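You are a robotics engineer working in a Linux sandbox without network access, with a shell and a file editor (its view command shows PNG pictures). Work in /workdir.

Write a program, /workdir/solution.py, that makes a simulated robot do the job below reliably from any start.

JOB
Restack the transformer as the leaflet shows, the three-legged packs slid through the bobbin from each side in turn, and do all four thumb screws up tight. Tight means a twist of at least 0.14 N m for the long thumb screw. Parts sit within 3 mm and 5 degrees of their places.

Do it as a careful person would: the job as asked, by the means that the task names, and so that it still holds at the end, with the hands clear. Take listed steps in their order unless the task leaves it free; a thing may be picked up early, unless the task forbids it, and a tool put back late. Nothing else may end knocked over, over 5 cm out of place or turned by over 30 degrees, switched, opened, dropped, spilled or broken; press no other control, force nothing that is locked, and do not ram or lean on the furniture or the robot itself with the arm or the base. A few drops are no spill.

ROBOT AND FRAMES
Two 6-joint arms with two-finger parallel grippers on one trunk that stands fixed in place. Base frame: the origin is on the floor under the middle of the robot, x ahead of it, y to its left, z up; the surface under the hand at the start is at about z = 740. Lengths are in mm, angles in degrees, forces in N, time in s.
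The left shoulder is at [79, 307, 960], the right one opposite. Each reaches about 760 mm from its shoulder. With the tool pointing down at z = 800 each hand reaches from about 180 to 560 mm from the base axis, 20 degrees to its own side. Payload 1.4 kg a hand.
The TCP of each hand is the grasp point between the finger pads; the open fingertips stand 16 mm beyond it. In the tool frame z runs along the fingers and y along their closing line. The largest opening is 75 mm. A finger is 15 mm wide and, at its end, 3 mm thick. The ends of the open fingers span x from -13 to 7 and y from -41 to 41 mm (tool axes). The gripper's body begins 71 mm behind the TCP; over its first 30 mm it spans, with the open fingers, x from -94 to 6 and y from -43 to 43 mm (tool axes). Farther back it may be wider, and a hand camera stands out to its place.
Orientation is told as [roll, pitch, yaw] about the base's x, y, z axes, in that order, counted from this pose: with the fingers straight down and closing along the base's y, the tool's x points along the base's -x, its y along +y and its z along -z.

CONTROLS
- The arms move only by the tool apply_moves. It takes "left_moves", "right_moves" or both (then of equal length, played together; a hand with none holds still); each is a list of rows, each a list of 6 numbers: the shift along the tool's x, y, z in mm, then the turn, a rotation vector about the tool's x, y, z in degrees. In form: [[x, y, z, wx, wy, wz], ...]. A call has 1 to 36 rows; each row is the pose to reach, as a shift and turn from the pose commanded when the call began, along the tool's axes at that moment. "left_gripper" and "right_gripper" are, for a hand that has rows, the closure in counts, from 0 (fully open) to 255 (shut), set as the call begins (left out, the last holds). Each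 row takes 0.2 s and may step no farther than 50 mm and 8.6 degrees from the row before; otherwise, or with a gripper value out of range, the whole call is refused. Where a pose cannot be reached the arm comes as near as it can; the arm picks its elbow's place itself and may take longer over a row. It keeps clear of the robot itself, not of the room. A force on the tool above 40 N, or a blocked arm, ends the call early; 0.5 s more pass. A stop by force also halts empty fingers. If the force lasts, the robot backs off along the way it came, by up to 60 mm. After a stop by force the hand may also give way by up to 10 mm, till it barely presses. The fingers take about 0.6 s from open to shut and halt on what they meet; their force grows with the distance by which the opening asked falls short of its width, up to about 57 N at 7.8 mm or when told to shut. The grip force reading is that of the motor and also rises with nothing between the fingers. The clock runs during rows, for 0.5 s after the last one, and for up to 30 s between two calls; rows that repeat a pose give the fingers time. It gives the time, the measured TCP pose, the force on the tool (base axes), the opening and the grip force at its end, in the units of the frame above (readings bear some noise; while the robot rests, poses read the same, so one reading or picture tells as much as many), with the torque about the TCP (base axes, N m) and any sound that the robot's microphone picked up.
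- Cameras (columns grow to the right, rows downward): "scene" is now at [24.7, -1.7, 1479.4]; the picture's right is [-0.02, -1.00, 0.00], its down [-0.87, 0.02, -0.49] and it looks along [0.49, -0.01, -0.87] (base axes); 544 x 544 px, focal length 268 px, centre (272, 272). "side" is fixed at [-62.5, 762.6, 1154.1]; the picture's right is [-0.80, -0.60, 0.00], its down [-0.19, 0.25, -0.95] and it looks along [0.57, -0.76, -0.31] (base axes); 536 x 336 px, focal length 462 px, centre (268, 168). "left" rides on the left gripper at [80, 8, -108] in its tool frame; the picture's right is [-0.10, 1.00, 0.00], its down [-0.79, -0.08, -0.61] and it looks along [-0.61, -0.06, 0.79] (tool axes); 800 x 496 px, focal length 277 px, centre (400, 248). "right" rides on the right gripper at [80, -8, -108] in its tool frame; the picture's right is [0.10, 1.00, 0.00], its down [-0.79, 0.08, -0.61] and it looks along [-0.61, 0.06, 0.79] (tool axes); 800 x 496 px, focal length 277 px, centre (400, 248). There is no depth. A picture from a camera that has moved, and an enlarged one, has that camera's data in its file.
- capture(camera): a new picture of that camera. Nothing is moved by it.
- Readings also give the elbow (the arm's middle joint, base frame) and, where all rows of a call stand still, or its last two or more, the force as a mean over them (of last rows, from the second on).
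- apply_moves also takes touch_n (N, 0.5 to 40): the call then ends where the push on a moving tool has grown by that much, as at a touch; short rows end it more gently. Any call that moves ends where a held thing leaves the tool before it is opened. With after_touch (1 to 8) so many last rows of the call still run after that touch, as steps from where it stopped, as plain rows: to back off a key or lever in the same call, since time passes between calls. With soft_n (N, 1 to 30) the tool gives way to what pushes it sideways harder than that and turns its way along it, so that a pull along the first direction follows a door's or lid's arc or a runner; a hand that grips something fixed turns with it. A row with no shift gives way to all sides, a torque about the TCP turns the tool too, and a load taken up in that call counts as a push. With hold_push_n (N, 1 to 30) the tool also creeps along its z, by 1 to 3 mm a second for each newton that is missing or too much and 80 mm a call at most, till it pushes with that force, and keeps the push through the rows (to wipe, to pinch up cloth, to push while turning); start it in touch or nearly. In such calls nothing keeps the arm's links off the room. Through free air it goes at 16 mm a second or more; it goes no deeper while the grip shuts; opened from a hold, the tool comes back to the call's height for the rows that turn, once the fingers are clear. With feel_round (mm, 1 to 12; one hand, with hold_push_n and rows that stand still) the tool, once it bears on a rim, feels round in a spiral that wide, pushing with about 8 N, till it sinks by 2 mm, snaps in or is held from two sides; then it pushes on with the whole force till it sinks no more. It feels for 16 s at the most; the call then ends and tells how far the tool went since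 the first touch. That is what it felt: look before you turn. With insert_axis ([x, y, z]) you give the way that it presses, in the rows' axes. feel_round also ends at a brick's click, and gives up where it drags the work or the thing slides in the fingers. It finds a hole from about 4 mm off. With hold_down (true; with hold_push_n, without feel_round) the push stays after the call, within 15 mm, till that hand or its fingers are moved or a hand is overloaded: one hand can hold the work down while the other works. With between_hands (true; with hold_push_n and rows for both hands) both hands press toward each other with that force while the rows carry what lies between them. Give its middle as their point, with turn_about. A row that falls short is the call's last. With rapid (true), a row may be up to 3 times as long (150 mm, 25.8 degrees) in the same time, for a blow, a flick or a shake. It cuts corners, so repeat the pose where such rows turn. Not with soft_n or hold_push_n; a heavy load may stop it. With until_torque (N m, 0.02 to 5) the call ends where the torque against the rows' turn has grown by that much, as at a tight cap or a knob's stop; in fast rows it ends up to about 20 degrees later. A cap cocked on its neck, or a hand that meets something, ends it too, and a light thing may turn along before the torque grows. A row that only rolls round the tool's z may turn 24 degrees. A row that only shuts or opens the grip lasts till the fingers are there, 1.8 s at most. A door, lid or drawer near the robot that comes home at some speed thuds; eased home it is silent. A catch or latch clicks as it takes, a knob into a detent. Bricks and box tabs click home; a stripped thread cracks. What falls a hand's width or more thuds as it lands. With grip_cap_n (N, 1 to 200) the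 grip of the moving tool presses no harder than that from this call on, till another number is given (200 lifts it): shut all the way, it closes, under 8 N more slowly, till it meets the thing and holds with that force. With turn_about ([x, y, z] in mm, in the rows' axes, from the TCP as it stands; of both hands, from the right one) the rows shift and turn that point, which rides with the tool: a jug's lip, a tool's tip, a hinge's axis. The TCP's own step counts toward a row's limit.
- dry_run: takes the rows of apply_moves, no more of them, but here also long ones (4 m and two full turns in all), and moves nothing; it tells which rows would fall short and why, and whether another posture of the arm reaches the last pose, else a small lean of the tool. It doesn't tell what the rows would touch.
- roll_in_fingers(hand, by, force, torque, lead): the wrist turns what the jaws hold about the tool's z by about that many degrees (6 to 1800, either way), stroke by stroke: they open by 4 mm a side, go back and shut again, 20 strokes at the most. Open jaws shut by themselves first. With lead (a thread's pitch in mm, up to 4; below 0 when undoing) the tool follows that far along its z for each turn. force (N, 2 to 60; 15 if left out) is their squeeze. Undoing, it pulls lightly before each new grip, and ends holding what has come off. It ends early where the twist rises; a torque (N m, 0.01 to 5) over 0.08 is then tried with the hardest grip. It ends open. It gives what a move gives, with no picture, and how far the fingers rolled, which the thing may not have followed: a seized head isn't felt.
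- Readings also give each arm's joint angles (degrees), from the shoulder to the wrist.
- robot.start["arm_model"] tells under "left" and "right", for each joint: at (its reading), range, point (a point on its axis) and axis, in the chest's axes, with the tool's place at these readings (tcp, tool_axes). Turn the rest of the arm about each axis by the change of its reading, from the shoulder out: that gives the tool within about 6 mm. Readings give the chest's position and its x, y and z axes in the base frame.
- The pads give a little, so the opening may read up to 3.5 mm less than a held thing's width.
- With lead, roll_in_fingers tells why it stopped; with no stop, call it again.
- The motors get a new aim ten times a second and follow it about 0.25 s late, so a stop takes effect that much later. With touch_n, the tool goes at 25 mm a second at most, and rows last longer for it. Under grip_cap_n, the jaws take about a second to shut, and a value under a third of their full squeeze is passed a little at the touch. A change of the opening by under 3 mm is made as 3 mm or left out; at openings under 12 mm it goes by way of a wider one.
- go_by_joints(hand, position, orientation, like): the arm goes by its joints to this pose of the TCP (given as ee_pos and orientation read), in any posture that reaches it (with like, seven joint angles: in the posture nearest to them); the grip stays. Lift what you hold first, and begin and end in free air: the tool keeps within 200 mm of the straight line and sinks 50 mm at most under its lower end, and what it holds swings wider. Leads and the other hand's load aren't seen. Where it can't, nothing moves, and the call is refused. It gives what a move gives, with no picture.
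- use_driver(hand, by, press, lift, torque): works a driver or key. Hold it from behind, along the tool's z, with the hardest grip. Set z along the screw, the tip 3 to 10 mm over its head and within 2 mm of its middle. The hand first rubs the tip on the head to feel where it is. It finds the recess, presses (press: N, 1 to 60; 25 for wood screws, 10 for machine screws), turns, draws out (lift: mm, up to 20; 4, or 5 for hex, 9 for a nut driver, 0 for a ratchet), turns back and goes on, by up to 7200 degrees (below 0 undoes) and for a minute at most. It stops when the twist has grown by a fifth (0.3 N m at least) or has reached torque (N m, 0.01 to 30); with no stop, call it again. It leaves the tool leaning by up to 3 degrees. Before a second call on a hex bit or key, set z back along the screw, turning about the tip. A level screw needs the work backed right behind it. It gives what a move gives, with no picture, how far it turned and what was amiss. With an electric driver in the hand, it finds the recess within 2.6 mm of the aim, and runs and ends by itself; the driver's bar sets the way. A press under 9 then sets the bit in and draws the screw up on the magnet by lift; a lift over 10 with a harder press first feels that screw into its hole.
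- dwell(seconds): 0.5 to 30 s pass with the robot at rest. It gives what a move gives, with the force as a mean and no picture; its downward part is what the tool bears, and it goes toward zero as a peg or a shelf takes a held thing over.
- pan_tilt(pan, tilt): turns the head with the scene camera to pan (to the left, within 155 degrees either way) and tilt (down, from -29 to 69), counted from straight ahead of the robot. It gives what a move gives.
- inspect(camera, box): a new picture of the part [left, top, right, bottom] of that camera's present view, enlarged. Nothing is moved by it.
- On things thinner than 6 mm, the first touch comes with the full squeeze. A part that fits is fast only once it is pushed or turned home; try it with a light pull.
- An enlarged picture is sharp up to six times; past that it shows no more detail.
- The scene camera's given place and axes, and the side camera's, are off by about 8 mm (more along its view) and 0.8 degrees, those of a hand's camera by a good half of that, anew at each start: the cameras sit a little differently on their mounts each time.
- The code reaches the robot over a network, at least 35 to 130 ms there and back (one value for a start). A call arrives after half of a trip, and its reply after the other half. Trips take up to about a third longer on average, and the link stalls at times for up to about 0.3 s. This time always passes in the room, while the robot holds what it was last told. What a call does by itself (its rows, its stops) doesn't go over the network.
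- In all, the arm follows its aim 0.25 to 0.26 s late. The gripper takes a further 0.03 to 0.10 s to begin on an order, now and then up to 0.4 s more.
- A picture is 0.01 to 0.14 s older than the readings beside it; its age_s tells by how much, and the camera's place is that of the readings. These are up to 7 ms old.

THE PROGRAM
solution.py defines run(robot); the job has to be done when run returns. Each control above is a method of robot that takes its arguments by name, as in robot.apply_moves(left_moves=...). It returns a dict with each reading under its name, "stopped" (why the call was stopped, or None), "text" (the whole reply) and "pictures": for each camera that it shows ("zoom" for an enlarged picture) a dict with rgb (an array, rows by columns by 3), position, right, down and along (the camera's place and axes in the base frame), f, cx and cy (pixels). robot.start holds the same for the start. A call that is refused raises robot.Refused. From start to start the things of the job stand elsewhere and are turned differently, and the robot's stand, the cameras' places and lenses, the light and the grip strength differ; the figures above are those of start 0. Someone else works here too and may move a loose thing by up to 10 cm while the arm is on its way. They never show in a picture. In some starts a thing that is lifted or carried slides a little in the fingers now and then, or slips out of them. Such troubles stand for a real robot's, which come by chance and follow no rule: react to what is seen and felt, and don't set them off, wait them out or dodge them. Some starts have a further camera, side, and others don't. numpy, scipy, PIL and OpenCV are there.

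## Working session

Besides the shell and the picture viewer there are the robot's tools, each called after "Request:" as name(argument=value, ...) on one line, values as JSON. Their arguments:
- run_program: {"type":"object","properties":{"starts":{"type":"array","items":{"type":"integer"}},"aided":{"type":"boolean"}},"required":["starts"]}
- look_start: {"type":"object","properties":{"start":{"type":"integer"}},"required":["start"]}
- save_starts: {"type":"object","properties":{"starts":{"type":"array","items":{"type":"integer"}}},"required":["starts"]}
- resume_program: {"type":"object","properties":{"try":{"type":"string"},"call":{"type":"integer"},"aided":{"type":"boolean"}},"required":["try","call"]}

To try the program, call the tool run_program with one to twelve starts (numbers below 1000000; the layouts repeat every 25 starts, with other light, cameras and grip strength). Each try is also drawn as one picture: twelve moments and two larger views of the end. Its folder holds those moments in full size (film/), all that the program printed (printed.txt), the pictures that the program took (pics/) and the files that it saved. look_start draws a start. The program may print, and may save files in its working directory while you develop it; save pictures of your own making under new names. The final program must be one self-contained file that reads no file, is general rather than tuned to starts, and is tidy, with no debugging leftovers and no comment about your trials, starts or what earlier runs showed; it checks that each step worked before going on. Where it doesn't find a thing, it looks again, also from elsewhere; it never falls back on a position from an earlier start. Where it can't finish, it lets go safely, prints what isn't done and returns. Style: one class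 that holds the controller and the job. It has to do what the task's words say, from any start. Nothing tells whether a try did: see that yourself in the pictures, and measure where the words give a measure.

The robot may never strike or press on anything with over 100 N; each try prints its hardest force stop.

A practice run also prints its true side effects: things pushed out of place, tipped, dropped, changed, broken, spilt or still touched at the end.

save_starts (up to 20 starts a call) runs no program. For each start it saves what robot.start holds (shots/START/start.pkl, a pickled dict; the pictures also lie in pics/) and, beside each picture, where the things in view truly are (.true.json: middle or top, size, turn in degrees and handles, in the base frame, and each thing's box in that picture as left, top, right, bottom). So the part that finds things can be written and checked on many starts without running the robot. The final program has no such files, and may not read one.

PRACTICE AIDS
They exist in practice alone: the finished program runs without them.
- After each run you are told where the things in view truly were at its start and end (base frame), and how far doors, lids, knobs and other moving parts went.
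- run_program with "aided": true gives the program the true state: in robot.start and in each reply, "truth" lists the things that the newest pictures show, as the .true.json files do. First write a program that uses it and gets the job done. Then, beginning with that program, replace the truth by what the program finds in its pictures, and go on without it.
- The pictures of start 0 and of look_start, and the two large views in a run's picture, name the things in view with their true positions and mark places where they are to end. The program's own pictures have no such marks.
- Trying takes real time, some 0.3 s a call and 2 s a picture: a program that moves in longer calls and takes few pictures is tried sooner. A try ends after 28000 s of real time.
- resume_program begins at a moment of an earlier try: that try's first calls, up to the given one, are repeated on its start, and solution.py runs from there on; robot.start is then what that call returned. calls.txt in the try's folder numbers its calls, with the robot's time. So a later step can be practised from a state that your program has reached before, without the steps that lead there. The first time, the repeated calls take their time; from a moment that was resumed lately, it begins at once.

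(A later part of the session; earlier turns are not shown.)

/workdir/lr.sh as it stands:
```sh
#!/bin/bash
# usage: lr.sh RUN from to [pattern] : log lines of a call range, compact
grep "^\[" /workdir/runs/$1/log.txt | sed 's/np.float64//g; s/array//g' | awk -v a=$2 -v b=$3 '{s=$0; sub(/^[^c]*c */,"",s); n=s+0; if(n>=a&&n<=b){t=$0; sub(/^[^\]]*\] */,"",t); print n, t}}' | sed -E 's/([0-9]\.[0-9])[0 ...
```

Request:
run_program(starts=[14,15,16,17,18,19,20,21,22,23,24,5], aided=true)

```text
start 14: the program ran to its end; ended at 1879 s after 1041 calls; force stops 0; side effects: none; picture: runs/043_start14/film.png
truly, at the start (base frame, mm): wound bobbin middle [515.0, 250.0, 779.0], turned -90.0 degrees; straight core pack middle [315.0, 335.0, 763.0], turned -90.0 degrees; three-legged core pack middle [315.0, -85.0, 763.0], turned -90.0 degrees; straight core pack middle [315.0, -175.0, 763.0], turned -90.0 degrees; three-legged core pack middle [315.0, 245.0, 763.0], turned 90.0 degrees; straight core pack middle [420.0, 335.0, 763.0], turned -90.0 degrees; three-legged core pack middle [420.0, -85.0, 763.0], turned -90.0 degrees; straight core pack middle [420.0, -175.0, 763.0], turned -90.0 degrees; three-legged core pack middle [420.0, 245.0, 763.0], turned 90.0 degrees; clamp bracket middle [471.0, -274.0, 759.0], turned -75.0 degrees; clamp bracket middle [506.0, 385.0, 759.0], turned 79.0 degrees; long thumb screw middle [475.0, -188.0, 758.0], turned 67.0 degrees; long thumb screw middle [335.0, -202.0, 758.0], turned -136.0 degrees; long thumb screw middle [259.0, -231.0, 757.0], turned -162.0 degrees; long thumb screw middle [249.0, -144.0, 756.0], turned -168.0 degrees; transformer foot middle [410.0, 80.0, 763.0], turned -90.0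 degrees
truly, at the end (base frame, mm): wound bobbin middle [410.0, 80.0, 791.0], turned -90.0 degrees; straight core pack middle [410.0, 103.0, 794.0], turned 90.0 degrees; three-legged core pack middle [410.0, 75.0, 794.0], turned -89.0 degrees; straight core pack middle [411.0, 58.0, 802.0], turned -90.0 degrees; three-legged core pack middle [410.0, 86.0, 802.0], turned 90.0 degrees; straight core pack middle [410.0, 102.0, 778.0], turned 90.0 degrees; three-legged core pack middle [410.0, 74.0, 778.0], turned -90.0 degrees; straight core pack middle [411.0, 58.0, 786.0], turned -90.0 degrees; three-legged core pack middle [410.0, 86.0, 786.0], turned 91.0 degrees; clamp bracket middle [410.0, 56.0, 813.0], turned -90.0 degrees; clamp bracket middle [410.0, 105.0, 813.0], turned 89.0 degrees; long thumb screw middle [383.0, 58.0, 801.0], turned 32.0 degrees; long thumb screw middle [438.0, 102.0, 801.0], turned -145.0 degrees; long thumb screw middle [438.0, 58.0, 801.0], turned -138.0 degrees; long thumb screw middle [383.0, 102.0, 803.0], turned -22.0 degrees; transformer foot middle [410.0, 80.0, 763.0], turned -90.0 degrees
solution.py", line 982, in follow
    return self.send(hand, angles, **options)
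           ~~~~~~~~~^^^^^^^^^^^^^^^^^^^^^^^^^
  File "solution.py", line 964, in send
    self.reply = self.robot.apply_moves(**{hand + "_moves": rows}, **options)
                 ~~~~~~~~~~~~~~~~~~~~~~^^^^^^^^^^^^^^^^^^^^^^^^^^^^^^^^^^^^^^
  File "solution.py", line 2383, in call
    raise Enough()
<run_path>.Enough

start 15: the program ran to its end; ended at 597 s after 336 calls; force stops 0; side effects: none; picture: runs/043_start15/film.png
truly, at the start (base frame, mm): wound bobbin middle [208.0, -47.0, 779.0], turned 125.0 degrees; straight core pack middle [265.0, 235.0, 763.0], turned -90.0 degrees; three-legged core pack middle [265.0, -185.0, 763.0], turned -90.0 degrees; straight core pack middle [265.0, -275.0, 763.0], turned -90.0 degrees; three-legged core pack middle [265.0, 145.0, 763.0], turned 90.0 degrees; straight core pack middle [370.0, 235.0, 763.0], turned -90.0 degrees; three-legged core pack middle [370.0, -185.0, 763.0], turned -90.0 degrees; straight core pack middle [370.0, -275.0, 763.0], turned -90.0 degrees; three-legged core pack middle [370.0, 145.0, 763.0], turned 90.0 degrees; clamp bracket middle [467.0, -377.0, 759.0], turned -15.0 degrees; clamp bracket middle [388.0, 364.0, 759.0], turned -107.0 degrees; long thumb screw middle [232.0, -241.0, 758.0], turned -101.0 degrees; long thumb screw middle [209.0, -313.0, 757.0], turned -174.0 degrees; long thumb screw middle [197.0, -267.0, 754.0], turned -164.0 degrees; long thumb screw middle [541.0, -245.0, 746.0], turned 152.0 degrees; transformer foot middle [360.0, -20.0, 763.0], turned -90.0 degrees
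truly, at the end (base frame, mm): wound bobbin middle [360.0, -20.0, 791.0], turned 90.0 degrees; straight core pack middle [265.0, 235.0, 763.0], turned -90.0 degrees; three-legged core pack middle [265.0, -185.0, 763.0], turned -90.0 degrees; straight core pack middle [360.0, -42.0, 786.0], turned 90.0 degrees; three-legged core pack middle [265.0, 146.0, 763.0], turned 90.0 degrees; straight core pack middle [370.0, 235.0, 763.0], turned -90.0 degrees; three-legged core pack middle [360.0, -25.0, 778.0], turned -90.0 degrees; straight core pack middle [360.0, 2.0, 778.0], turned 90.0 degrees; three-legged core pack middle [360.0, -14.0, 786.0], turned 90.0 degrees; clamp bracket middle [467.0, -377.0, 759.0], turned -15.0 degrees; clamp bracket middle [388.0, 364.0, 759.0], turned -108.0 degrees; long thumb screw middle [232.0, -241.0, 758.0], turned -101.0 degrees; long thumb screw middle [209.0, -314.0, 757.0], turned -122.0 degrees; long thumb screw middle [197.0, -267.0, 754.0], turned -170.0 degrees; long thumb screw middle [541.0, -245.0, 746.0], turned 152.0 degrees; towel middle [373.0, 700.0, 760.0], its own corners [[303.0, 742.0, 741.0], [261.0, 648.0, 756.0], [518.0, 659.0, 741.0], [469.0, 788.0, 741.0]], 28% lying open
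Not done: the next straight pack and all that follows it are not in place (no grip on it worked).

start 16: the program ran to its end; ended at 2040 s after 1094 calls; force stops 0; side effects: tf screw0 is still touched; picture: runs/043_start16/film.png
truly, at the start (base frame, mm): wound bobbin middle [407.0, 2.0, 779.0], turned 170.0 degrees; straight core pack middle [415.0, 235.0, 763.0], turned -90.0 degrees; three-legged core pack middle [415.0, -185.0, 763.0], turned -90.0 degrees; straight core pack middle [415.0, -275.0, 763.0], turned -90.0 degrees; three-legged core pack middle [415.0, 145.0, 763.0], turned 90.0 degrees; straight core pack middle [520.0, 235.0, 763.0], turned -90.0 degrees; three-legged core pack middle [520.0, -185.0, 763.0], turned -90.0 degrees; straight core pack middle [520.0, -275.0, 763.0], turned -90.0 degrees; three-legged core pack middle [520.0, 145.0, 763.0], turned 90.0 degrees; clamp bracket middle [610.0, -403.0, 759.0], turned 163.0 degrees; clamp bracket middle [431.0, 381.0, 754.0], turned 66.0 degrees; long thumb screw middle [585.0, -309.0, 758.0], turned 139.0 degrees; long thumb screw middle [376.0, -330.0, 758.0], turned -144.0 degrees; long thumb screw middle [652.0, 1.0, 755.0], turned -29.0 degrees; transformer parts board middle [500.0, -20.0, 766.0], turned -90.0 degrees; transformer foot middle [510.0, -20.0, 763.0], turned -90.0 degrees
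truly, at the end (base frame, mm): wound bobbin middle [509.0, -20.0, 791.0], turned -91.0 degrees; straight core pack middle [509.0, 2.0, 778.0], turned -91.0 degrees; three-legged core pack middle [509.0, -26.0, 778.0], turned -90.0 degrees; straight core pack middle [509.0, -42.0, 802.0], turned -91.0 degrees; three-legged core pack middle [509.0, -15.0, 786.0], turned 89.0 degrees; straight core pack middle [510.0, 2.0, 794.0], turned -91.0 degrees; three-legged core pack middle [509.0, -26.0, 794.0], turned -91.0 degrees; straight core pack middle [509.0, -42.0, 786.0], turned -90.0 degrees; three-legged core pack middle [509.0, -15.0, 802.0], turned 89.0 degrees; clamp bracket middle [509.0, -45.0, 813.0], turned -91.0 degrees; clamp bracket middle [510.0, 5.0, 813.0], turned 90.0 degrees; long thumb screw middle [537.0, 1.0, 801.0], turned 138.0 degrees; long thumb screw middle [481.0, -42.0, 801.0], turned 175.0 degrees; long thumb screw middle [536.0, -43.0, 801.0], turned 124.0 degrees; long thumb screw middle [482.0, 2.0, 801.0], turned 148.0 degrees; transformer foot middle [509.0, -20.0, 763.0], turned -91.0 degrees
solution.py", line 982, in follow
    return self.send(hand, angles, **options)
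           ~~~~~~~~~^^^^^^^^^^^^^^^^^^^^^^^^^
  File "solution.py", line 964, in send
    self.reply = self.robot.apply_moves(**{hand + "_moves": rows}, **options)
                 ~~~~~~~~~~~~~~~~~~~~~~^^^^^^^^^^^^^^^^^^^^^^^^^^^^^^^^^^^^^^
  File "solution.py", line 2383, in call
    raise Enough()
<run_path>.Enough

start 17: the program ran to its end; ended at 1777 s after 949 calls; force stops 0; side effects: none; picture: runs/043_start17/film.png
truly, at the start (base frame, mm): wound bobbin middle [515.0, 155.0, 779.0], turned 139.0 degrees; straight core pack middle [315.0, 285.0, 763.0], turned -90.0 degrees; three-legged core pack middle [315.0, -135.0, 763.0], turned -90.0 degrees; straight core pack middle [315.0, -225.0, 763.0], turned -90.0 degrees; three-legged core pack middle [315.0, 195.0, 763.0], turned 90.0 degrees; straight core pack middle [420.0, 285.0, 763.0], turned -90.0 degrees; three-legged core pack middle [420.0, -135.0, 763.0], turned -90.0 degrees; straight core pack middle [420.0, -225.0, 763.0], turned -90.0 degrees; three-legged core pack middle [420.0, 195.0, 763.0], turned 90.0 degrees; clamp bracket middle [303.0, -297.0, 759.0], turned -123.0 degrees; clamp bracket middle [397.0, 447.0, 747.0], turned -108.0 degrees; long thumb screw middle [519.0, -26.0, 758.0], turned -68.0 degrees; long thumb screw middle [342.0, -195.0, 758.0], turned -5.0 degrees; long thumb screw middle [457.0, -300.0, 758.0], turned -93.0 degrees; long thumb screw middle [569.0, -306.0, 753.0], turned -46.0 degrees; transformer foot middle [410.0, 30.0, 763.0], turned -90.0 degrees
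truly, at the end (base frame, mm): wound bobbin middle [410.0, 30.0, 791.0], turned 90.0 degrees; straight core pack middle [410.0, 52.0, 794.0], turned 89.0 degrees; three-legged core pack middle [410.0, 24.0, 794.0], turned -90.0 degrees; straight core pack middle [409.0, 8.0, 802.0], turned -90.0 degrees; three-legged core pack middle [410.0, 36.0, 802.0], turned 89.0 degrees; straight core pack middle [410.0, 52.0, 778.0], turned -90.0 degrees; three-legged core pack middle [410.0, 25.0, 778.0], turned -90.0 degrees; straight core pack middle [410.0, 8.0, 786.0], turned -90.0 degrees; three-legged core pack middle [410.0, 36.0, 786.0], turned 90.0 degrees; clamp bracket middle [410.0, 55.0, 813.0], turned 89.0 degrees; clamp bracket middle [409.0, 5.0, 813.0], turned -90.0 degrees; long thumb screw middle [437.0, 52.0, 801.0], turned 37.0 degrees; long thumb screw middle [437.0, 8.0, 801.0], turned 165.0 degrees; long thumb screw middle [382.0, 52.0, 801.0], turned 139.0 degrees; long thumb screw middle [382.0, 8.0, 801.0], turned -147.0 degrees; khaki work shorts middle [378.0, -694.0, 775.0], its own corners (two of the hem, then the upper outer ends) [[365.0, -742.0, 741.0], [486.0, -734.0, 741.0], [495.0, -626.0, 744.0], [347.0, -602.0, 743.0]], the middle of its top edge [451.0, -673.0, 741.0], 17% lying open

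start 18: the program ran to its end; ended at 1417 s after 658 calls; force stops 0; side effects: none; picture: runs/043_start18/film.png
truly, at the start (base frame, mm): wound bobbin middle [565.0, 300.0, 779.0], turned -90.0 degrees; straight core pack middle [365.0, 385.0, 763.0], turned -90.0 degrees; three-legged core pack middle [365.0, -35.0, 763.0], turned -90.0 degrees; straight core pack middle [365.0, -125.0, 763.0], turned -90.0 degrees; three-legged core pack middle [365.0, 296.0, 763.0], turned 90.0 degrees; straight core pack middle [470.0, 385.0, 763.0], turned -90.0 degrees; three-legged core pack middle [470.0, -35.0, 763.0], turned -90.0 degrees; straight core pack middle [470.0, -125.0, 763.0], turned -90.0 degrees; three-legged core pack middle [470.0, 296.0, 763.0], turned 90.0 degrees; clamp bracket middle [474.0, -207.0, 759.0], turned 7.0 degrees; clamp bracket middle [357.0, 472.0, 759.0], turned -68.0 degrees; long thumb screw middle [606.0, 16.0, 754.0], turned 95.0 degrees; long thumb screw middle [619.0, 64.0, 746.0], turned -6.0 degrees; long thumb screw middle [519.0, -168.0, 758.0], turned -51.0 degrees; long thumb screw middle [421.0, -170.0, 758.0], turned 73.0 degrees; khaki work shorts middle [429.0, -594.0, 775.0], its own corners (two of the hem, then the upper outer ends) [[415.0, -642.0, 741.0], [536.0, -634.0, 741.0], [546.0, -526.0, 744.0], [397.0, -502.0, 743.0]], the middle of its top edge [501.0, -572.0, 741.0], 17% lying open
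truly, at the end (base frame, mm): wound bobbin middle [460.0, 130.0, 791.0], turned -90.0 degrees; straight core pack middle [460.0, 108.0, 786.0], turned -90.0 degrees; three-legged core pack middle [459.0, 135.0, 802.0], turned 90.0 degrees; straight core pack middle [459.0, 152.0, 794.0], turned -90.0 degrees; three-legged core pack middle [460.0, 136.0, 786.0], turned 90.0 degrees; straight core pack middle [460.0, 152.0, 778.0], turned 90.0 degrees; three-legged core pack middle [460.0, 125.0, 794.0], turned -90.0 degrees; straight core pack middle [459.0, 108.0, 802.0], turned -90.0 degrees; three-legged core pack middle [460.0, 125.0, 778.0], turned -90.0 degrees; clamp bracket middle [459.0, 105.0, 813.0], turned -90.0 degrees; clamp bracket middle [460.0, 155.0, 813.0], turned 90.0 degrees; long thumb screw middle [363.0, 17.0, 758.0], turned 23.0 degrees; long thumb screw middle [619.0, 64.0, 746.0], turned -6.0 degrees; long thumb screw middle [487.0, 152.0, 806.0], turned -78.0 degrees; long thumb screw middle [487.0, 108.0, 806.0], turned 135.0 degrees; khaki work shorts middle [429.0, -594.0, 775.0], its own corners (two of the hem, then the upper outer ends) [[415.0, -642.0, 741.0], [536.0, -634.0, 741.0], [546.0, -526.0, 744.0], [397.0, -502.0, 743.0]], the middle of its top edge [501.0, -572.0, 741.0], 17% lying open
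Not done: the next thumb screw and all that follows it are not in place (no grip on it worked).

start 19: the program ran to its end; ended at 1721 s after 782 calls; force stops 0; side effects: none; picture: runs/043_start19/film.png
truly, at the start (base frame, mm): wound bobbin middle [410.0, 3.0, 779.0], turned -159.0 degrees; straight core pack middle [415.0, 185.0, 763.0], turned -90.0 degrees; three-legged core pack middle [415.0, -235.0, 763.0], turned -90.0 degrees; straight core pack middle [415.0, -325.0, 763.0], turned -90.0 degrees; three-legged core pack middle [415.0, 95.0, 763.0], turned 90.0 degrees; straight core pack middle [520.0, 185.0, 763.0], turned -90.0 degrees; three-legged core pack middle [520.0, -235.0, 763.0], turned -90.0 degrees; straight core pack middle [520.0, -325.0, 763.0], turned -90.0 degrees; three-legged core pack middle [520.0, 95.0, 763.0], turned 90.0 degrees; clamp bracket middle [525.0, -438.0, 759.0], turned 175.0 degrees; clamp bracket middle [502.0, 312.0, 759.0], turned -146.0 degrees; long thumb screw middle [626.0, -63.0, 758.0], turned 13.0 degrees; long thumb screw middle [651.0, -37.0, 755.0], turned -116.0 degrees; long thumb screw middle [560.0, -299.0, 758.0], turned -98.0 degrees; long thumb screw middle [456.0, -361.0, 758.0], turned -76.0 degrees; transformer parts board middle [500.0, -70.0, 766.0], turned -90.0 degrees
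truly, at the end (base frame, mm): wound bobbin middle [510.0, -70.0, 791.0], turned 90.0 degrees; straight core pack middle [510.0, -48.0, 778.0], turned -90.0 degrees; three-legged core pack middle [510.0, -75.0, 778.0], turned -90.0 degrees; straight core pack middle [510.0, -92.0, 786.0], turned 90.0 degrees; three-legged core pack middle [510.0, -64.0, 786.0], turned 90.0 degrees; straight core pack middle [510.0, -48.0, 794.0], turned -90.0 degrees; three-legged core pack middle [510.0, -75.0, 794.0], turned -90.0 degrees; straight core pack middle [509.0, -92.0, 802.0], turned 90.0 degrees; three-legged core pack middle [510.0, -64.0, 802.0], turned 90.0 degrees; clamp bracket middle [510.0, -46.0, 813.0], turned 90.0 degrees; clamp bracket middle [510.0, -93.0, 813.0], turned -91.0 degrees; long thumb screw middle [483.0, -48.0, 806.0], turned -165.0 degrees; long thumb screw middle [652.0, -36.0, 755.0], turned -117.0 degrees; long thumb screw middle [538.0, -48.0, 806.0], turned 103.0 degrees; long thumb screw middle [538.0, -92.0, 806.0], turned -102.0 degrees; transformer foot middle [510.0, -70.0, 763.0], turned -90.0 degrees
Not done: the next thumb screw and all that follows it are not in place (a thumb screw is nowhere to be seen).
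solution.py", line 982, in follow
    return self.send(hand, angles, **options)
           ~~~~~~~~~^^^^^^^^^^^^^^^^^^^^^^^^^
  File "solution.py", line 964, in send
    self.reply = self.robot.apply_moves(**{hand + "_moves": rows}, **options)
                 ~~~~~~~~~~~~~~~~~~~~~~^^^^^^^^^^^^^^^^^^^^^^^^^^^^^^^^^^^^^^
  File "solution.py", line 2383, in call
    raise Enough()
<run_path>.Enough

start 20: the program ran to its end; ended at 1872 s after 1024 calls; force stops 0; side effects: none; picture: runs/043_start20/film.png
truly, at the start (base frame, mm): wound bobbin middle [563.0, 73.0, 779.0], turned -127.0 degrees; straight core pack middle [365.0, 185.0, 763.0], turned -90.0 degrees; three-legged core pack middle [365.0, -235.0, 763.0], turned -90.0 degrees; straight core pack middle [365.0, -325.0, 763.0], turned -90.0 degrees; three-legged core pack middle [365.0, 95.0, 763.0], turned 90.0 degrees; straight core pack middle [470.0, 185.0, 763.0], turned -90.0 degrees; three-legged core pack middle [470.0, -235.0, 763.0], turned -90.0 degrees; straight core pack middle [470.0, -325.0, 763.0], turned -90.0 degrees; three-legged core pack middle [470.0, 95.0, 763.0], turned 90.0 degrees; clamp bracket middle [487.0, -404.0, 759.0], turned 56.0 degrees; clamp bracket middle [592.0, 228.0, 759.0], turned -70.0 degrees; long thumb screw middle [546.0, -343.0, 758.0], turned 22.0 degrees; long thumb screw middle [391.0, -289.0, 758.0], turned 166.0 degrees; long thumb screw middle [563.0, -50.0, 758.0], turned -69.0 degrees; long thumb screw middle [332.0, -373.0, 758.0], turned 104.0 degrees; transformer parts board middle [450.0, -70.0, 766.0], turned -90.0 degrees
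truly, at the end (base frame, mm): wound bobbin middle [460.0, -70.0, 791.0], turned -90.0 degrees; straight core pack middle [461.0, -48.0, 794.0], turned -90.0 degrees; three-legged core pack middle [460.0, -75.0, 794.0], turned -90.0 degrees; straight core pack middle [459.0, -92.0, 802.0], turned -91.0 degrees; three-legged core pack middle [461.0, -64.0, 802.0], turned 89.0 degrees; straight core pack middle [460.0, -48.0, 778.0], turned -90.0 degrees; three-legged core pack middle [460.0, -75.0, 778.0], turned -90.0 degrees; straight core pack middle [460.0, -92.0, 786.0], turned 90.0 degrees; three-legged core pack middle [460.0, -64.0, 786.0], turned 90.0 degrees; clamp bracket middle [460.0, -45.0, 813.0], turned 89.0 degrees; clamp bracket middle [459.0, -94.0, 813.0], turned -90.0 degrees; long thumb screw middle [433.0, -92.0, 801.0], turned 36.0 degrees; long thumb screw middle [488.0, -92.0, 801.0], turned 131.0 degrees; long thumb screw middle [433.0, -48.0, 801.0], turned 51.0 degrees; long thumb screw middle [488.0, -48.0, 801.0], turned 161.0 degrees; towel middle [473.0, 650.0, 760.0], its own corners [[403.0, 692.0, 741.0], [361.0, 598.0, 756.0], [618.0, 609.0, 741.0], [569.0, 738.0, 741.0]], 28% lying open

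start 21: the program ran to its end; ended at 1282 s after 726 calls; force stops 0; side effects: tf screw3 on the floor; picture: runs/043_start21/film.png
truly, at the start (base frame, mm): wound bobbin middle [614.0, 93.0, 779.0], turned -3.0 degrees; straight core pack middle [415.0, 235.0, 763.0], turned -90.0 degrees; three-legged core pack middle [415.0, -185.0, 763.0], turned -90.0 degrees; straight core pack middle [415.0, -275.0, 763.0], turned -90.0 degrees; three-legged core pack middle [415.0, 146.0, 763.0], turned 90.0 degrees; straight core pack middle [520.0, 235.0, 763.0], turned -90.0 degrees; three-legged core pack middle [520.0, -185.0, 763.0], turned -90.0 degrees; straight core pack middle [520.0, -275.0, 763.0], turned -90.0 degrees; three-legged core pack middle [520.0, 146.0, 763.0], turned 90.0 degrees; clamp bracket middle [401.0, -361.0, 759.0], turned -18.0 degrees; clamp bracket middle [609.0, 279.0, 759.0], turned -9.0 degrees; long thumb screw middle [589.0, -222.0, 758.0], turned 33.0 degrees; long thumb screw middle [473.0, -319.0, 758.0], turned -152.0 degrees; long thumb screw middle [656.0, -292.0, 754.0], turned 27.0 degrees; long thumb screw middle [339.0, -248.0, 753.0], turned -179.0 degrees; transformer parts board middle [500.0, -20.0, 766.0], turned -90.0 degrees
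truly, at the end (base frame, mm): wound bobbin middle [493.0, 44.0, 779.0], turned 88.0 degrees; straight core pack middle [497.0, -33.0, 778.0], turned -93.0 degrees; three-legged core pack middle [383.0, 18.0, 764.0], turned 161.0 degrees; straight core pack middle [381.0, 19.0, 756.0], turned -20.0 degrees; three-legged core pack middle [493.0, 27.0, 775.0], turned -92.0 degrees; straight core pack middle [498.0, -22.0, 769.0], turned 130.0 degrees; three-legged core pack middle [359.0, 38.0, 756.0], turned 160.0 degrees; straight core pack middle [519.0, 110.0, 756.0], turned -108.0 degrees; three-legged core pack middle [493.0, 35.0, 767.0], turned -90.0 degrees; clamp bracket middle [506.0, 79.0, 754.0], turned -102.0 degrees; clamp bracket middle [389.0, 50.0, 775.0], turned -21.0 degrees; long thumb screw middle [589.0, -222.0, 758.0], turned 33.0 degrees; long thumb screw middle [373.0, -43.0, 758.0], turned -176.0 degrees; long thumb screw middle [656.0, -291.0, 754.0], turned 27.0 degrees; long thumb screw middle [500.0, -585.0, 6.0], turned 63.0 degrees; khaki work shorts middle [479.0, -744.0, 775.0], its own corners (two of the hem, then the upper outer ends) [[465.0, -792.0, 741.0], [586.0, -784.0, 741.0], [596.0, -676.0, 744.0], [447.0, -652.0, 743.0]], the middle of its top edge [551.0, -722.0, 741.0], 17% lying open
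Not done: the next bracket and all that follows it are not in place (the foot doesn't show in the right hand's picture).

start 22: the program ran to its end; ended at 1975 s after 1090 calls; force stops 0; side effects: none; picture: runs/043_start22/film.png
truly, at the start (base frame, mm): wound bobbin middle [310.0, 71.0, 779.0], turned -58.0 degrees; straight core pack middle [315.0, 235.0, 763.0], turned -90.0 degrees; three-legged core pack middle [315.0, -185.0, 763.0], turned -90.0 degrees; straight core pack middle [315.0, -275.0, 763.0], turned -90.0 degrees; three-legged core pack middle [315.0, 145.0, 763.0], turned 90.0 degrees; straight core pack middle [420.0, 235.0, 763.0], turned -90.0 degrees; three-legged core pack middle [420.0, -185.0, 763.0], turned -90.0 degrees; straight core pack middle [420.0, -275.0, 763.0], turned -90.0 degrees; three-legged core pack middle [420.0, 145.0, 763.0], turned 90.0 degrees; clamp bracket middle [473.0, -363.0, 759.0], turned -20.0 degrees; clamp bracket middle [435.0, 299.0, 759.0], turned 96.0 degrees; long thumb screw middle [575.0, -207.0, 746.0], turned -9.0 degrees; long thumb screw middle [546.0, -95.0, 757.0], turned 2.0 degrees; long thumb screw middle [216.0, -194.0, 746.0], turned 15.0 degrees; long thumb screw middle [568.0, -309.0, 746.0], turned 30.0 degrees; transformer foot middle [410.0, -20.0, 763.0], turned -90.0 degrees
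truly, at the end (base frame, mm): wound bobbin middle [410.0, -20.0, 791.0], turned 90.0 degrees; straight core pack middle [410.0, 2.0, 794.0], turned -90.0 degrees; three-legged core pack middle [410.0, -25.0, 794.0], turned -90.0 degrees; straight core pack middle [410.0, -42.0, 786.0], turned 90.0 degrees; three-legged core pack middle [410.0, -14.0, 802.0], turned 90.0 degrees; straight core pack middle [410.0, 2.0, 778.0], turned -90.0 degrees; three-legged core pack middle [410.0, -25.0, 778.0], turned -90.0 degrees; straight core pack middle [410.0, -42.0, 802.0], turned -90.0 degrees; three-legged core pack middle [410.0, -14.0, 786.0], turned 90.0 degrees; clamp bracket middle [410.0, -44.0, 813.0], turned -90.0 degrees; clamp bracket middle [410.0, 5.0, 813.0], turned 90.0 degrees; long thumb screw middle [438.0, -42.0, 801.0], turned -25.0 degrees; long thumb screw middle [438.0, 2.0, 801.0], turned 22.0 degrees; long thumb screw middle [383.0, -42.0, 801.0], turned 113.0 degrees; long thumb screw middle [383.0, 2.0, 801.0], turned -21.0 degrees; khaki work shorts middle [378.0, -744.0, 775.0], its own corners (two of the hem, then the upper outer ends) [[365.0, -792.0, 741.0], [486.0, -784.0, 741.0], [495.0, -676.0, 744.0], [347.0, -652.0, 743.0]], the middle of its top edge [451.0, -723.0, 741.0], 17% lying open

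start 23: the program ran to its end; ended at 1683 s after 774 calls; force stops 0; side effects: none; picture: runs/043_start23/film.png
truly, at the start (base frame, mm): wound bobbin middle [411.0, 51.0, 779.0], turned 172.0 degrees; straight core pack middle [415.0, 285.0, 763.0], turned -90.0 degrees; three-legged core pack middle [415.0, -135.0, 763.0], turned -90.0 degrees; straight core pack middle [415.0, -225.0, 763.0], turned -90.0 degrees; three-legged core pack middle [415.0, 195.0, 763.0], turned 90.0 degrees; straight core pack middle [520.0, 285.0, 763.0], turned -90.0 degrees; three-legged core pack middle [520.0, -135.0, 763.0], turned -90.0 degrees; straight core pack middle [520.0, -225.0, 763.0], turned -90.0 degrees; three-legged core pack middle [520.0, 195.0, 763.0], turned 90.0 degrees; clamp bracket middle [394.0, -312.0, 759.0], turned -28.0 degrees; clamp bracket middle [444.0, 406.0, 759.0], turned -71.0 degrees; long thumb screw middle [625.0, 3.0, 758.0], turned 53.0 degrees; long thumb screw middle [658.0, 148.0, 753.0], turned 127.0 degrees; long thumb screw middle [584.0, -155.0, 758.0], turned 10.0 degrees; long thumb screw middle [669.0, -151.0, 758.0], turned -32.0 degrees; transformer foot middle [510.0, 30.0, 763.0], turned -90.0 degrees
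truly, at the end (base frame, mm): wound bobbin middle [510.0, 30.0, 791.0], turned -90.0 degrees; straight core pack middle [510.0, 52.0, 778.0], turned -90.0 degrees; three-legged core pack middle [510.0, 25.0, 778.0], turned -90.0 degrees; straight core pack middle [510.0, 8.0, 786.0], turned -90.0 degrees; three-legged core pack middle [510.0, 35.0, 786.0], turned 90.0 degrees; straight core pack middle [510.0, 52.0, 794.0], turned -90.0 degrees; three-legged core pack middle [510.0, 24.0, 794.0], turned -90.0 degrees; straight core pack middle [509.0, 8.0, 802.0], turned -89.0 degrees; three-legged core pack middle [510.0, 35.0, 802.0], turned 90.0 degrees; clamp bracket middle [510.0, 54.0, 813.0], turned 90.0 degrees; clamp bracket middle [509.0, 6.0, 813.0], turned -90.0 degrees; long thumb screw middle [655.0, 40.0, 754.0], turned 33.0 degrees; long thumb screw middle [659.0, 148.0, 753.0], turned 130.0 degrees; long thumb screw middle [538.0, 8.0, 806.0], turned -154.0 degrees; long thumb screw middle [667.0, -155.0, 753.0], turned -72.0 degrees; khaki work shorts middle [478.0, -694.0, 775.0], its own corners (two of the hem, then the upper outer ends) [[465.0, -742.0, 741.0], [586.0, -734.0, 741.0], [595.0, -626.0, 744.0], [447.0, -602.0, 743.0]], the middle of its top edge [551.0, -673.0, 741.0], 17% lying open
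Not done: the next thumb screw and all that follows it are not in place (no hand can take a thumb screw).

start 24: the program ran to its end; ended at 1630 s after 915 calls; force stops 0; side effects: none; picture: runs/043_start24/film.png
truly, at the start (base frame, mm): wound bobbin middle [613.0, 61.0, 779.0], turned 154.0 degrees; straight core pack middle [415.0, 335.0, 763.0], turned -90.0 degrees; three-legged core pack middle [415.0, -85.0, 763.0], turned -90.0 degrees; straight core pack middle [415.0, -175.0, 763.0], turned -90.0 degrees; three-legged core pack middle [415.0, 245.0, 763.0], turned 90.0 degrees; straight core pack middle [520.0, 335.0, 763.0], turned -90.0 degrees; three-legged core pack middle [520.0, -85.0, 763.0], turned -90.0 degrees; straight core pack middle [520.0, -175.0, 763.0], turned -90.0 degrees; three-legged core pack middle [520.0, 245.0, 763.0], turned 90.0 degrees; clamp bracket middle [444.0, -328.0, 747.0], turned 103.0 degrees; clamp bracket middle [616.0, 380.0, 759.0], turned 125.0 degrees; long thumb screw middle [659.0, 171.0, 754.0], turned 1.0 degrees; long thumb screw middle [350.0, 50.0, 755.0], turned 133.0 degrees; long thumb screw middle [651.0, 94.0, 755.0], turned 107.0 degrees; long thumb screw middle [691.0, -124.0, 746.0], turned -146.0 degrees; transformer parts board middle [500.0, 80.0, 766.0], turned -90.0 degrees
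truly, at the end (base frame, mm): wound bobbin middle [510.0, 80.0, 791.0], turned 91.0 degrees; straight core pack middle [394.0, -1.0, 757.0], turned -8.0 degrees; three-legged core pack middle [510.0, 72.0, 778.0], turned -89.0 degrees; straight core pack middle [510.0, 53.0, 786.0], turned -91.0 degrees; three-legged core pack middle [510.0, 85.0, 786.0], turned 91.0 degrees; straight core pack middle [510.0, 101.0, 794.0], turned 91.0 degrees; three-legged core pack middle [510.0, 69.0, 794.0], turned -90.0 degrees; straight core pack middle [512.0, 56.0, 807.0], turned 90.0 degrees; three-legged core pack middle [510.0, 85.0, 802.0], turned 91.0 degrees; clamp bracket middle [513.0, 54.0, 805.0], turned -90.0 degrees; clamp bracket middle [510.0, 104.0, 813.0], turned 90.0 degrees; long thumb screw middle [659.0, 171.0, 754.0], turned 1.0 degrees; long thumb screw middle [349.0, 49.0, 755.0], turned 154.0 degrees; long thumb screw middle [651.0, 94.0, 755.0], turned 107.0 degrees; long thumb screw middle [691.0, -124.0, 746.0], turned -146.0 degrees; transformer foot middle [510.0, 80.0, 763.0], turned -90.0 degrees
Not done: the next bracket and all that follows it are not in place (a bracket is nowhere to be seen).
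solution.py", line 982, in follow
    return self.send(hand, angles, **options)
           ~~~~~~~~~^^^^^^^^^^^^^^^^^^^^^^^^^
  File "solution.py", line 964, in send
    self.reply = self.robot.apply_moves(**{hand + "_moves": rows}, **options)
                 ~~~~~~~~~~~~~~~~~~~~~~^^^^^^^^^^^^^^^^^^^^^^^^^^^^^^^^^^^^^^
  File "solution.py", line 2383, in call
    raise Enough()
<run_path>.Enough

start 5: the program ran to its end; ended at 655 s after 412 calls; force stops 0; side effects: none; picture: runs/043_start5/film.png
truly, at the start (base frame, mm): wound bobbin middle [443.0, 238.0, 779.0], turned 180.0 degrees; straight core pack middle [315.0, 385.0, 763.0], turned -90.0 degrees; three-legged core pack middle [315.0, -35.0, 763.0], turned -90.0 degrees; straight core pack middle [315.0, -125.0, 763.0], turned -90.0 degrees; three-legged core pack middle [315.0, 295.0, 763.0], turned 90.0 degrees; straight core pack middle [420.0, 385.0, 763.0], turned -90.0 degrees; three-legged core pack middle [420.0, -35.0, 763.0], turned -90.0 degrees; straight core pack middle [420.0, -125.0, 763.0], turned -90.0 degrees; three-legged core pack middle [420.0, 295.0, 763.0], turned 90.0 degrees; clamp bracket middle [298.0, -245.0, 759.0], turned -165.0 degrees; clamp bracket middle [370.0, 554.0, 747.0], turned -56.0 degrees; long thumb screw middle [531.0, 243.0, 758.0], turned -20.0 degrees; long thumb screw middle [493.0, -196.0, 758.0], turned 136.0 degrees; long thumb screw middle [554.0, -50.0, 754.0], turned -97.0 degrees; long thumb screw middle [555.0, -198.0, 754.0], turned -43.0 degrees; transformer foot middle [410.0, 130.0, 763.0], turned -90.0 degrees
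truly, at the end (base frame, mm): wound bobbin middle [410.0, 130.0, 791.0], turned -90.0 degrees; straight core pack middle [380.0, 349.0, 756.0], turned -110.0 degrees; three-legged core pack middle [410.0, 124.0, 794.0], turned -90.0 degrees; straight core pack middle [410.0, 152.0, 794.0], turned -90.0 degrees; three-legged core pack middle [315.0, 296.0, 763.0], turned 90.0 degrees; straight core pack middle [410.0, 152.0, 778.0], turned 90.0 degrees; three-legged core pack middle [410.0, 124.0, 778.0], turned -90.0 degrees; straight core pack middle [410.0, 108.0, 786.0], turned -90.0 degrees; three-legged core pack middle [410.0, 136.0, 786.0], turned 90.0 degrees; clamp bracket middle [298.0, -245.0, 759.0], turned -165.0 degrees; clamp bracket middle [370.0, 554.0, 747.0], turned -56.0 degrees; long thumb screw middle [531.0, 244.0, 758.0], turned 40.0 degrees; long thumb screw middle [493.0, -196.0, 758.0], turned 136.0 degrees; long thumb screw middle [554.0, -50.0, 754.0], turned -110.0 degrees; long thumb screw middle [555.0, -198.0, 754.0], turned -40.0 degrees; khaki work shorts middle [378.0, -594.0, 775.0], its own corners (two of the hem, then the upper outer ends) [[365.0, -642.0, 741.0], [486.0, -634.0, 741.0], [495.0, -526.0, 744.0], [347.0, -502.0, 743.0]], the middle of its top edge [451.0, -573.0, 741.0], 17% lying open
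Not done: the next straight pack and all that follows it are not in place (no grip on it worked).
```

```bash
cd /workdir; cat tr.sh; W=150 ./tr.sh 043 15 5 18 19 21 23 24 14 16 17 20 22 | cut -c1-170 | head -90
```

```text
#!/bin/bash
# usage: tr.sh BATCH starts... : troubles and ends
b=$1; shift
for s in "$@"; do grep -E "TROUBLE|END|Error|STOP|SOUND|REFUSED" runs/${b}_start$s/log.txt | sed "s/ cpu *[0-9]*//; s/\['.*//; s/\[\]//; s/  */ /g; s/^/$s /" | cut -c1-${W:-120} | uniq -f 6 -c | sed 's/^ *//' | head -${N:-10}; done
1 15 [1267 c 336 t 597] END 6
1 5 [ 749 c 185 t 321] STOP stopped in row 7 (left hand): the held thing left the tool; the commanded pose is now the measured one clock: 321.8 | left_e
1 5 [ 749 c 185 t 321] TROUBLE the left arm was stopped: stopped in row 7 (left hand): the held thing left the tool; the commanded pose is now the measu
1 5 [1005 c 287 t 468] STOP stopped in row 3 (left hand): the held thing left the tool; the commanded pose is now the measured one clock: 468.1 | left_e
1 5 [1005 c 287 t 468] TROUBLE the left arm was stopped: stopped in row 3 (left hand): the held thing left the tool; the commanded pose is now the measu
1 5 [1273 c 412 t 655] END 8
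2 18 [2339 c 496 t 910] TROUBLE no hand can take a thumb screw 
1 18 [3139 c 568 t1156] TROUBLE no hand can take a thumb screw 
1 18 [3372 c 611 t1274] TROUBLE a thumb screw is nowhere to be seen 
1 18 [3694 c 658 t1417] END 17
1 19 [1504 c 363 t 611] TROUBLE a bracket doesn't come to its place 
2 19 [3197 c 624 t1133] TROUBLE no hand can take a thumb screw 
1 19 [3586 c 665 t1285] TROUBLE a thumb screw is nowhere to be seen 
2 19 [3833 c 686 t1373] TROUBLE no hand can take a thumb screw 
1 19 [4198 c 727 t1525] TROUBLE a thumb screw is nowhere to be seen 
1 19 [4456 c 749 t1615] TROUBLE no hand can take a thumb screw 
1 19 [4612 c 782 t1720] TROUBLE a thumb screw is nowhere to be seen 
1 21 [ 379 c 98 t 176] SOUND heard: thud
1 21 [ 387 c 100 t 179] SOUND heard: thud
4 21 [1374 c 367 t 594] TROUBLE no hand can take a bracket 
1 21 [2342 c 551 t 970] TROUBLE a bracket doesn't show in its place 
1 21 [3209 c 715 t1262] TROUBLE the foot doesn't show in the right hand's picture 
1 21 [3271 c 726 t1282] END 13
1 23 [1380 c 349 t 551] TROUBLE a three-legged pack doesn't enter the bobbin 
6 23 [3238 c 655 t1157] TROUBLE no hand can take a thumb screw 
1 23 [4597 c 774 t1683] END 16
1 24 [2260 c 548 t 830] TROUBLE a bracket doesn't lie in its place 
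1 24 [2450 c 594 t 927] TROUBLE a bracket is nowhere to be seen 
7 24 [2637 c 640 t1027] TROUBLE a bracket is nowhere to be seen 
1 14 [1457 c 380 t 602] TROUBLE a bracket doesn't come to its place 
1 14 [2263 c 535 t 819] TROUBLE a bracket doesn't show in its place 
1 14 [3477 c 780 t1211] STOP stopped in row 5 (right hand): the held thing left the tool; the commanded pose is now the measured one clock: 1211.5 | lef
1 14 [3477 c 780 t1211] TROUBLE the right arm was stopped: stopped in row 5 (right hand): the held thing left the tool; the commanded pose is now the me
1 16 [ 642 c 169 t 285] TROUBLE a straight pack doesn't come to its place 
1 16 [4820 c 944 t1708] TROUBLE the foot has shifted 
1 17 [4855 c 949 t1776] END 27
1 20 [5700 c1024 t1872] END 27
1 22 [ 602 c 160 t 260] TROUBLE a straight pack doesn't come to its place 
1 22 [1387 c 423 t 638] TROUBLE a bracket doesn't come to its place 
1 22 [5409 c1090 t1974] END 27
```

```bash
cd /workdir; W=200 ./lr.sh 043_start15 200 336 "STEP|ASIDE|refit|board|gripped|at pick|found|options" | cut -c1-190 | head -60
```

```text
203 refit three-legged pack 0.8 300 [0.2 -0.1 -0.6 0.1 -0.0 0.3 ]
203 refit three-legged pack 0.8 300 [0.0 -0.0 -0.0 0.0 0.0 0.1]
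203 refit bracket 0.8 206 [-0.0 -0.0 0.0 -0.0 -0.0 -0.0]
203 refit bracket 0.7 185 [-0. -0.0 -0. 0.1 -0.1 0.0]
203 refit thumb screw 0.6 127 [-0.2 1.8 0.0 0.0 0.8 -0.5]
203 refit thumb screw 0.5 140 [0.9 -0.3 -0.2 0.4 -0.0 1.4]
207 found straight pack 0.5 [49.9 -17.9 1.1 -1.8 -1.6 90.2 ] 0 -1 2
207 options [(1.4)]
207 STEP straight pack left 1.4 [49.9 -17.9 1.1 -1.8 -1.6 90.2 ] [-43. 58. 60. 55. 84. -43.] [-46. 43. 83. 49. 96. 43.]
211 board 0.5 455 [1.1 -0.4 1.3 -0.3 -0. -0.2]
211 refit straight pack 0.1 61 [-15. -2.9 -0.2 -0.2 -0.1 -1.7]
213 refit thumb screw 0.5 137 [3.6 -1.5 0.5 -2.7 0.1 -10.0]
213 found straight pack 0.7 [1.4 -24.6 0.8 0. 0. 0.4 ] 0 3.0 2
213 found straight pack 0.5 [37.4 -0.0 0.8 0. 0. 89.7] 0 0.7 2
213 options [(1.3)]
213 STEP straight pack left 1.3 [37.4 -0.0 0.8 0. 0. 89.7] [-42. 53. 70. 50. 84. -42.] [-46. 42. 86. 46. 98. 43.]
216 board 0.6 503 [0.4 1.2 -1.0 -0.0 0.1 0.0]
218 board 0.6 493 [-0.7 -0.8 -0.0 -0.0 0.0 -0.0]
222 at pick [-0.4 -0.3 0.3 -0.0 0.1 0.1]
223 gripped 54.8 59.0
225 options [(2.3)]
225 STEP straight pack left 1.3 [37.4 -0.0 0.8 0. 0. 89.7] [-42. 53. 71. 50. 84. -42.] [-45. 42. 86. 46. 98. 44.]
228 board 0.6 502 [0.4 -0.3 1.1 -0.0 -0.1 -0.0]
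230 board 0.6 492 [-0.2 0.5 -1.0 0.1 0.0 0. ]
231 at pick [0.2 0.9 -0.4 0.0 0.1 0.0]
232 gripped 54.8 58.9
234 options [(3.3)]
234 STEP straight pack left 1.3 [37.4 -0.0 0.8 0. 0. 89.7] [-42. 53. 71. 50. 84. -42.] [-45. 42. 86. 46. 98. 44.]
237 board 0.6 501 [0.3 -0.5 0.8 -0.1 -0.0 -0.0]
239 board 0.6 492 [-0.1 0.2 -0.0 0.0 -0. 0.0]
240 at pick [-0.6 -0.4 0.4 0.1 -0.0 -0.0]
241 gripped 54.8 59.1
243 options [(4.3)]
243 STEP straight pack left 1.3 [37.4 -0.0 0.8 0. 0. 89.7] [-42. 53. 71. 50. 84. -42.] [-45. 41. 86. 46. 98. 44.]
246 board 0.6 502 [0.5 -0.5 0.6 -0.0 -0.0 0.0]
248 board 0.6 490 [-1.1 0.4 -1.2 0.0 0.0 0.0]
249 at pick [-0.5 0.0 -0.4 0.1 -0.1 -0.1]
250 gripped 54.8 59.0
252 options [(5.3)]
252 STEP straight pack left 1.3 [37.4 -0.0 0.8 0. 0. 89.7] [-42. 53. 71. 50. 84. -42.] [-46. 41. 86. 46. 98. 43.]
255 board 0.6 500 [0.5 -0.3 0.2 0.0 0.1 -0.0]
257 board 0.6 492 [-0.5 0.2 -0.2 -0.0 -0.0 0.0]
258 at pick [-0.1 0.2 -0.5 0.1 0.1 -0.0]
259 gripped 54.8 58.8
261 options [(6.3)]
261 options [(6.3), (9.8)]
261 STEP straight pack left 1.3 [37.4 -0.0 0.8 0. 0. 89.7] [-42. 53. 71. 50. 84. -42.] [-45. 42. 86. 46. 98. 44.]
264 board 0.6 502 [0.1 -0.6 0.4 0.0 -0.0 -0.0]
266 board 0.6 491 [-0.0 1.3 -0.3 0.0 -0.0 0.0]
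267 at pick [-0.3 0.9 -0.3 -0.0 -0.1 0.0]
268 gripped 54.8 59.4
270 options [(7.3)]
270 options [(7.3), (10.8)]
270 STEP straight pack left 1.3 [37.4 -0.0 0.8 0. 0. 89.7] [-42. 53. 71. 50. 84. -42.] [-45. 41. 86. 46. 98. 44.]
273 board 0.6 500 [0.4 -0.7 0.3 -0.0 -0.0 -0.0]
275 board 0.6 492 [-0.2 0.6 -0.1 0.0 0.0 0.0]
276 at pick [-0.6 0.3 -0.2 -0.0 0.1 -0.0]
277 gripped 54.8 59.2
279 options [(8.3)]
279 options [(8.3), (11.8)]
```

```bash
cd /workdir; W=200 ./lr.sh 043_start5 150 412 "STEP|ASIDE|refit straight|board|gripped|at pick|found|TROUB" | cut -c1-170 | head -90
```

```text
150 board 0.4 752 [0.2 -3.8 -0.7 0.5 -0.3 -0.4]
152 board 0.6 745 [-0.1 0.6 -0.0 0.0 0.0 0.0]
153 at pick [-0.4 0.4 -0.6 0.1 0.0 -0.1]
154 gripped 65.3 53.1
175 STEP straight pack left 1.0 [-94.8 255.5 -11.1 0. 0. -0.1] [24. 24. 127. 33. 87. -65.] [-28. 40. 92. 52. 90. 64.]
178 board 0.6 203 [-0.2 0.3 -1.4 0.0 -0.1 0. ]
178 refit straight pack 0.7 136 [-0.1 -0.3 0.5 0.0 0.0 0.2 ]
180 board 0.6 202 [-0. -0.2 0.2 0. -0. -0.0]
180 refit straight pack 0.7 136 [-0.0 -0.3 0.4 0.0 0. 0.1 ]
181 at pick [-0.3 -0.4 -0.2 0.0 -0.1 0.2]
182 gripped 65.3 53.1
185 TROUBLE the left arm was stopped: stopped in row 7 (left hand): the held thing left the tool; the commanded pose is now the measured one ['woun 0 0 17 y-90 t0', 'stra
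198 refit straight pack 0.7 144 [-0.1 0.0 0.3 0.0 -0.0 0.0]
198 found straight pack 0.8 [-82.2 228.6 -11.1 0. 0. 160.7] 0 -1 1
198 STEP straight pack left 0.9 [-82.2 228.6 -11.1 0. 0. 160.7] [17. 26. 124. 33. 87. -52.] [-28. 39. 92. 52. 90. 64.]
201 board 0.5 352 [0.3 -0.7 -1.2 0.0 -0.2 -0.0]
201 refit straight pack 0.5 136 [2.5 -0.3 -0.3 -0.1 0.0 -1.5]
203 board 0.6 359 [-0.7 0.8 0.4 0.0 0.0 0.0]
203 refit straight pack 0.6 136 [-2.6 0.6 -0.7 -0.1 0.0 0.0]
204 at pick [-0.1 0.9 -0.4 -0.0 0.1 0. ]
205 gripped 0.0 38.1
207 STEP straight pack left 0.9 [-82.5 228.4 -11.1 0. 0. 159.2] [17. 26. 124. 33. 87. -51.] [-28. 39. 93. 51. 90. 63.]
210 board 0.4 353 [-0.1 -0.1 -0.6 -0. -0.0 0.1 ]
210 refit straight pack 0.7 136 [11.4 -3.0 -0.5 -7.3 1.9 -0.0]
212 board 0.5 372 [0.8 -0.2 0.1 0.0 -0.0 -0.0]
212 refit straight pack 0.6 136 [2.9 -1.1 -1.0 -0.1 0.0 0.2]
214 at pick [-0.1 -0.3 0.5 0.0 -0.2 0.1]
215 gripped 0.0 30.7
217 STEP straight pack left 2.1 [-95.0 -255.4 -11.1 0. 0. 0.0] [-59. 65. 52. 59. 94. 32.] [-25. 36. 97. 47. 98. 66.]
220 board 0.6 269 [2.7 -0.8 3.1 -0.4 0.0 0.2 ]
220 refit straight pack 0.7 136 [-0.0 0.2 0.1 -0.1 -0.0 0.1]
222 board 0.5 365 [-2.0 -1.0 -0.2 0.0 0.0 -0.0]
222 refit straight pack 0.7 136 [-0.0 -0.0 -0.0 -0.0 0.0 -0.1]
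223 at pick [0.0 0.0 -0.3 0.1 0.0 -0.0]
224 gripped 65.1 53.0
238 STEP three-legged pack right 2.3 [-94.9 -165.8 -11.1 -0. -0. -179.9] [44. 24. 125. 8. 73. -44.] [50. 55. 61. 38. 75. -38.]
242 board 0.5 786 [-2.2 1.5 -0.5 0.1 0.1 -0.1]
244 board 0.5 826 [0.4 -1.2 -1.1 -0.0 -0. -0.3]
245 at pick [-0.0 -0.6 -0.6 0.0 -0.1 0.1]
246 gripped 65.1 52.7
269 STEP straight pack left 2.3 [-68.6 223.3 -11.1 0. 0. 159.4] [15. 28. 120. 35. 87. -53.] [-33. 43. 84. 56. 90. 58.]
273 board 0.4 391 [0.9 0.0 -0.8 0.1 -0.2 -0.1]
273 refit straight pack 0.6 136 [5.4 -0.6 -0.3 -0.1 0.0 0.7]
275 board 0.5 376 [-1.1 0.4 -0.2 -0. 0. 0.0]
275 refit straight pack 0.7 136 [-2.0 1.1 -1.7 -6.6 2.1 -0.1]
276 at pick [-0.0 0.6 0.2 -0.1 0.1 -0.0]
277 gripped 0.0 40.4
279 STEP straight pack left 2.3 [-65.6 222.6 -11.1 0. 0. 160.0] [15. 28. 120. 34. 87. -53.] [-33. 43. 84. 56. 90. 58.]
282 board 0.5 395 [-0.1 0.3 -0.4 0.1 -0.0 0.4 ]
282 refit straight pack 0.6 136 [8.4 -2.3 -1.3 -0.0 0.0 0.1]
284 board 0.5 391 [0.2 -0.2 0.2 -0.0 -0. 0.0]
284 refit straight pack 0.6 136 [2.5 -0.9 -1.1 -0.1 0.0 0.0]
285 at pick [-0.6 0.3 -0.5 0.1 0.0 0.0]
286 gripped 65.0 52.6
287 TROUBLE the left arm was stopped: stopped in row 3 (left hand): the held thing left the tool; the commanded pose is now the measured one ['woun 0 0 17 y-90 t0', 'stra
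300 found straight pack 0.8 [-50.2 220.2 -11.1 0. 0. 160.7] 0 -1 1
300 STEP straight pack left 2.2 [-50.2 220.2 -11.1 0. 0. 160.7] [14. 31. 116. 36. 87. -55.] [-33. 43. 84. 56. 90. 58.]
303 board 0.5 409 [-0.3 0.2 -0.8 -0.0 -0.0 0.0]
303 refit straight pack 0.6 136 [2.9 -0.3 -0.7 -0.5 0.3 -1.4]
305 board 0.5 393 [0.3 -0.9 0.1 -0.0 0. -0.1]
305 refit straight pack 0.6 136 [0.0 0.3 -1.5 -0.1 0.0 -0.1]
306 at pick [-0.5 0.1 -0.3 0.0 0. -0.3]
307 gripped 0.0 40.6
309 STEP straight pack left 2.2 [-47.7 219.0 -11.1 0. 0. 159.1] [14. 31. 115. 37. 87. -54.] [-33. 43. 84. 56. 90. 58.]
312 board 0.4 419 [-0.0 0.2 -0.0 0.0 -0.0 0.1 ]
312 refit straight pack 0.6 136 [4.0 -0.0 -0.5 -0.1 0.0 0.2]
314 board 0.5 400 [0.0 1.1 0.0 -0.0 -0.0 0.1]
314 refit straight pack 0.6 136 [-2.5 0.8 -0.9 -0.1 0.0 0.1]
315 at pick [-0.1 0.4 -0.4 0.1 0.1 -0.0]
316 gripped 0.0 39.7
318 STEP straight pack left 2.2 [-46.6 218.9 -11.1 0. 0. 159.5] [14. 31. 115. 37. 87. -54.] [-33. 43. 84. 56. 90. 58.]
321 board 0.4 412 [-0.1 -1.1 -0.0 0.0 0.0 -0.1]
321 refit straight pack 0.5 136 [8.8 -1.2 -0.4 -0.1 0.0 0.3]
323 board 0.5 412 [-0.0 0.2 0.2 -0.0 -0.0 0.0]
323 refit straight pack 0.7 136 [3.0 -0.8 -1.5 -6.2 3.2 0.6]
324 at pick [0.0 -1.0 -0.3 0.1 0.0 -0.0]
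325 gripped 0.0 41.0
327 STEP straight pack left 2.2 [-35.3 215.8 -11.1 0. 0. 160.4] [13. 33. 112. 38. 87. -56.] [-33. 43. 84. 56. 90. 58.]
330 board 0.4 416 [0.0 0.7 0.3 -0.1 -0.0 0.1]
330 refit straight pack 0.6 136 [-2.2 1.5 -0.2 -0.1 0.0 -0.6]
332 board 0.5 406 [-0.2 -0.8 -0.6 0.0 -0.0 -0. ]
332 refit straight pack 0.7 136 [2.8 -1.2 -0.9 -6.6 2.7 -0.0]
333 at pick [0.3 -0.9 0.2 -0.1 -0.1 -0.0]
334 gripped 0.0 41.0
336 STEP straight pack left 2.2 [-35.0 215.4 -11.1 0. 0. 159.7] [13. 33. 112. 38. 87. -56.] [-33. 43. 84. 56. 90. 58.]
339 board 0.4 414 [0.2 -0.7 0.8 -0.3 -0.2 -0.1]
339 refit straight pack 0.6 136 [0.1 0.8 -1.0 -0.1 0.0 -0.3]
341 board 0.5 414 [-0.0 -0.2 -0.5 0.0 0.0 -0.1]
341 refit straight pack 0.7 136 [-2.5 1.6 -1.1 -6.5 3.1 0.7]
344 at pick [0.2 0.5 -0.4 0.1 0.0 0.0]
```

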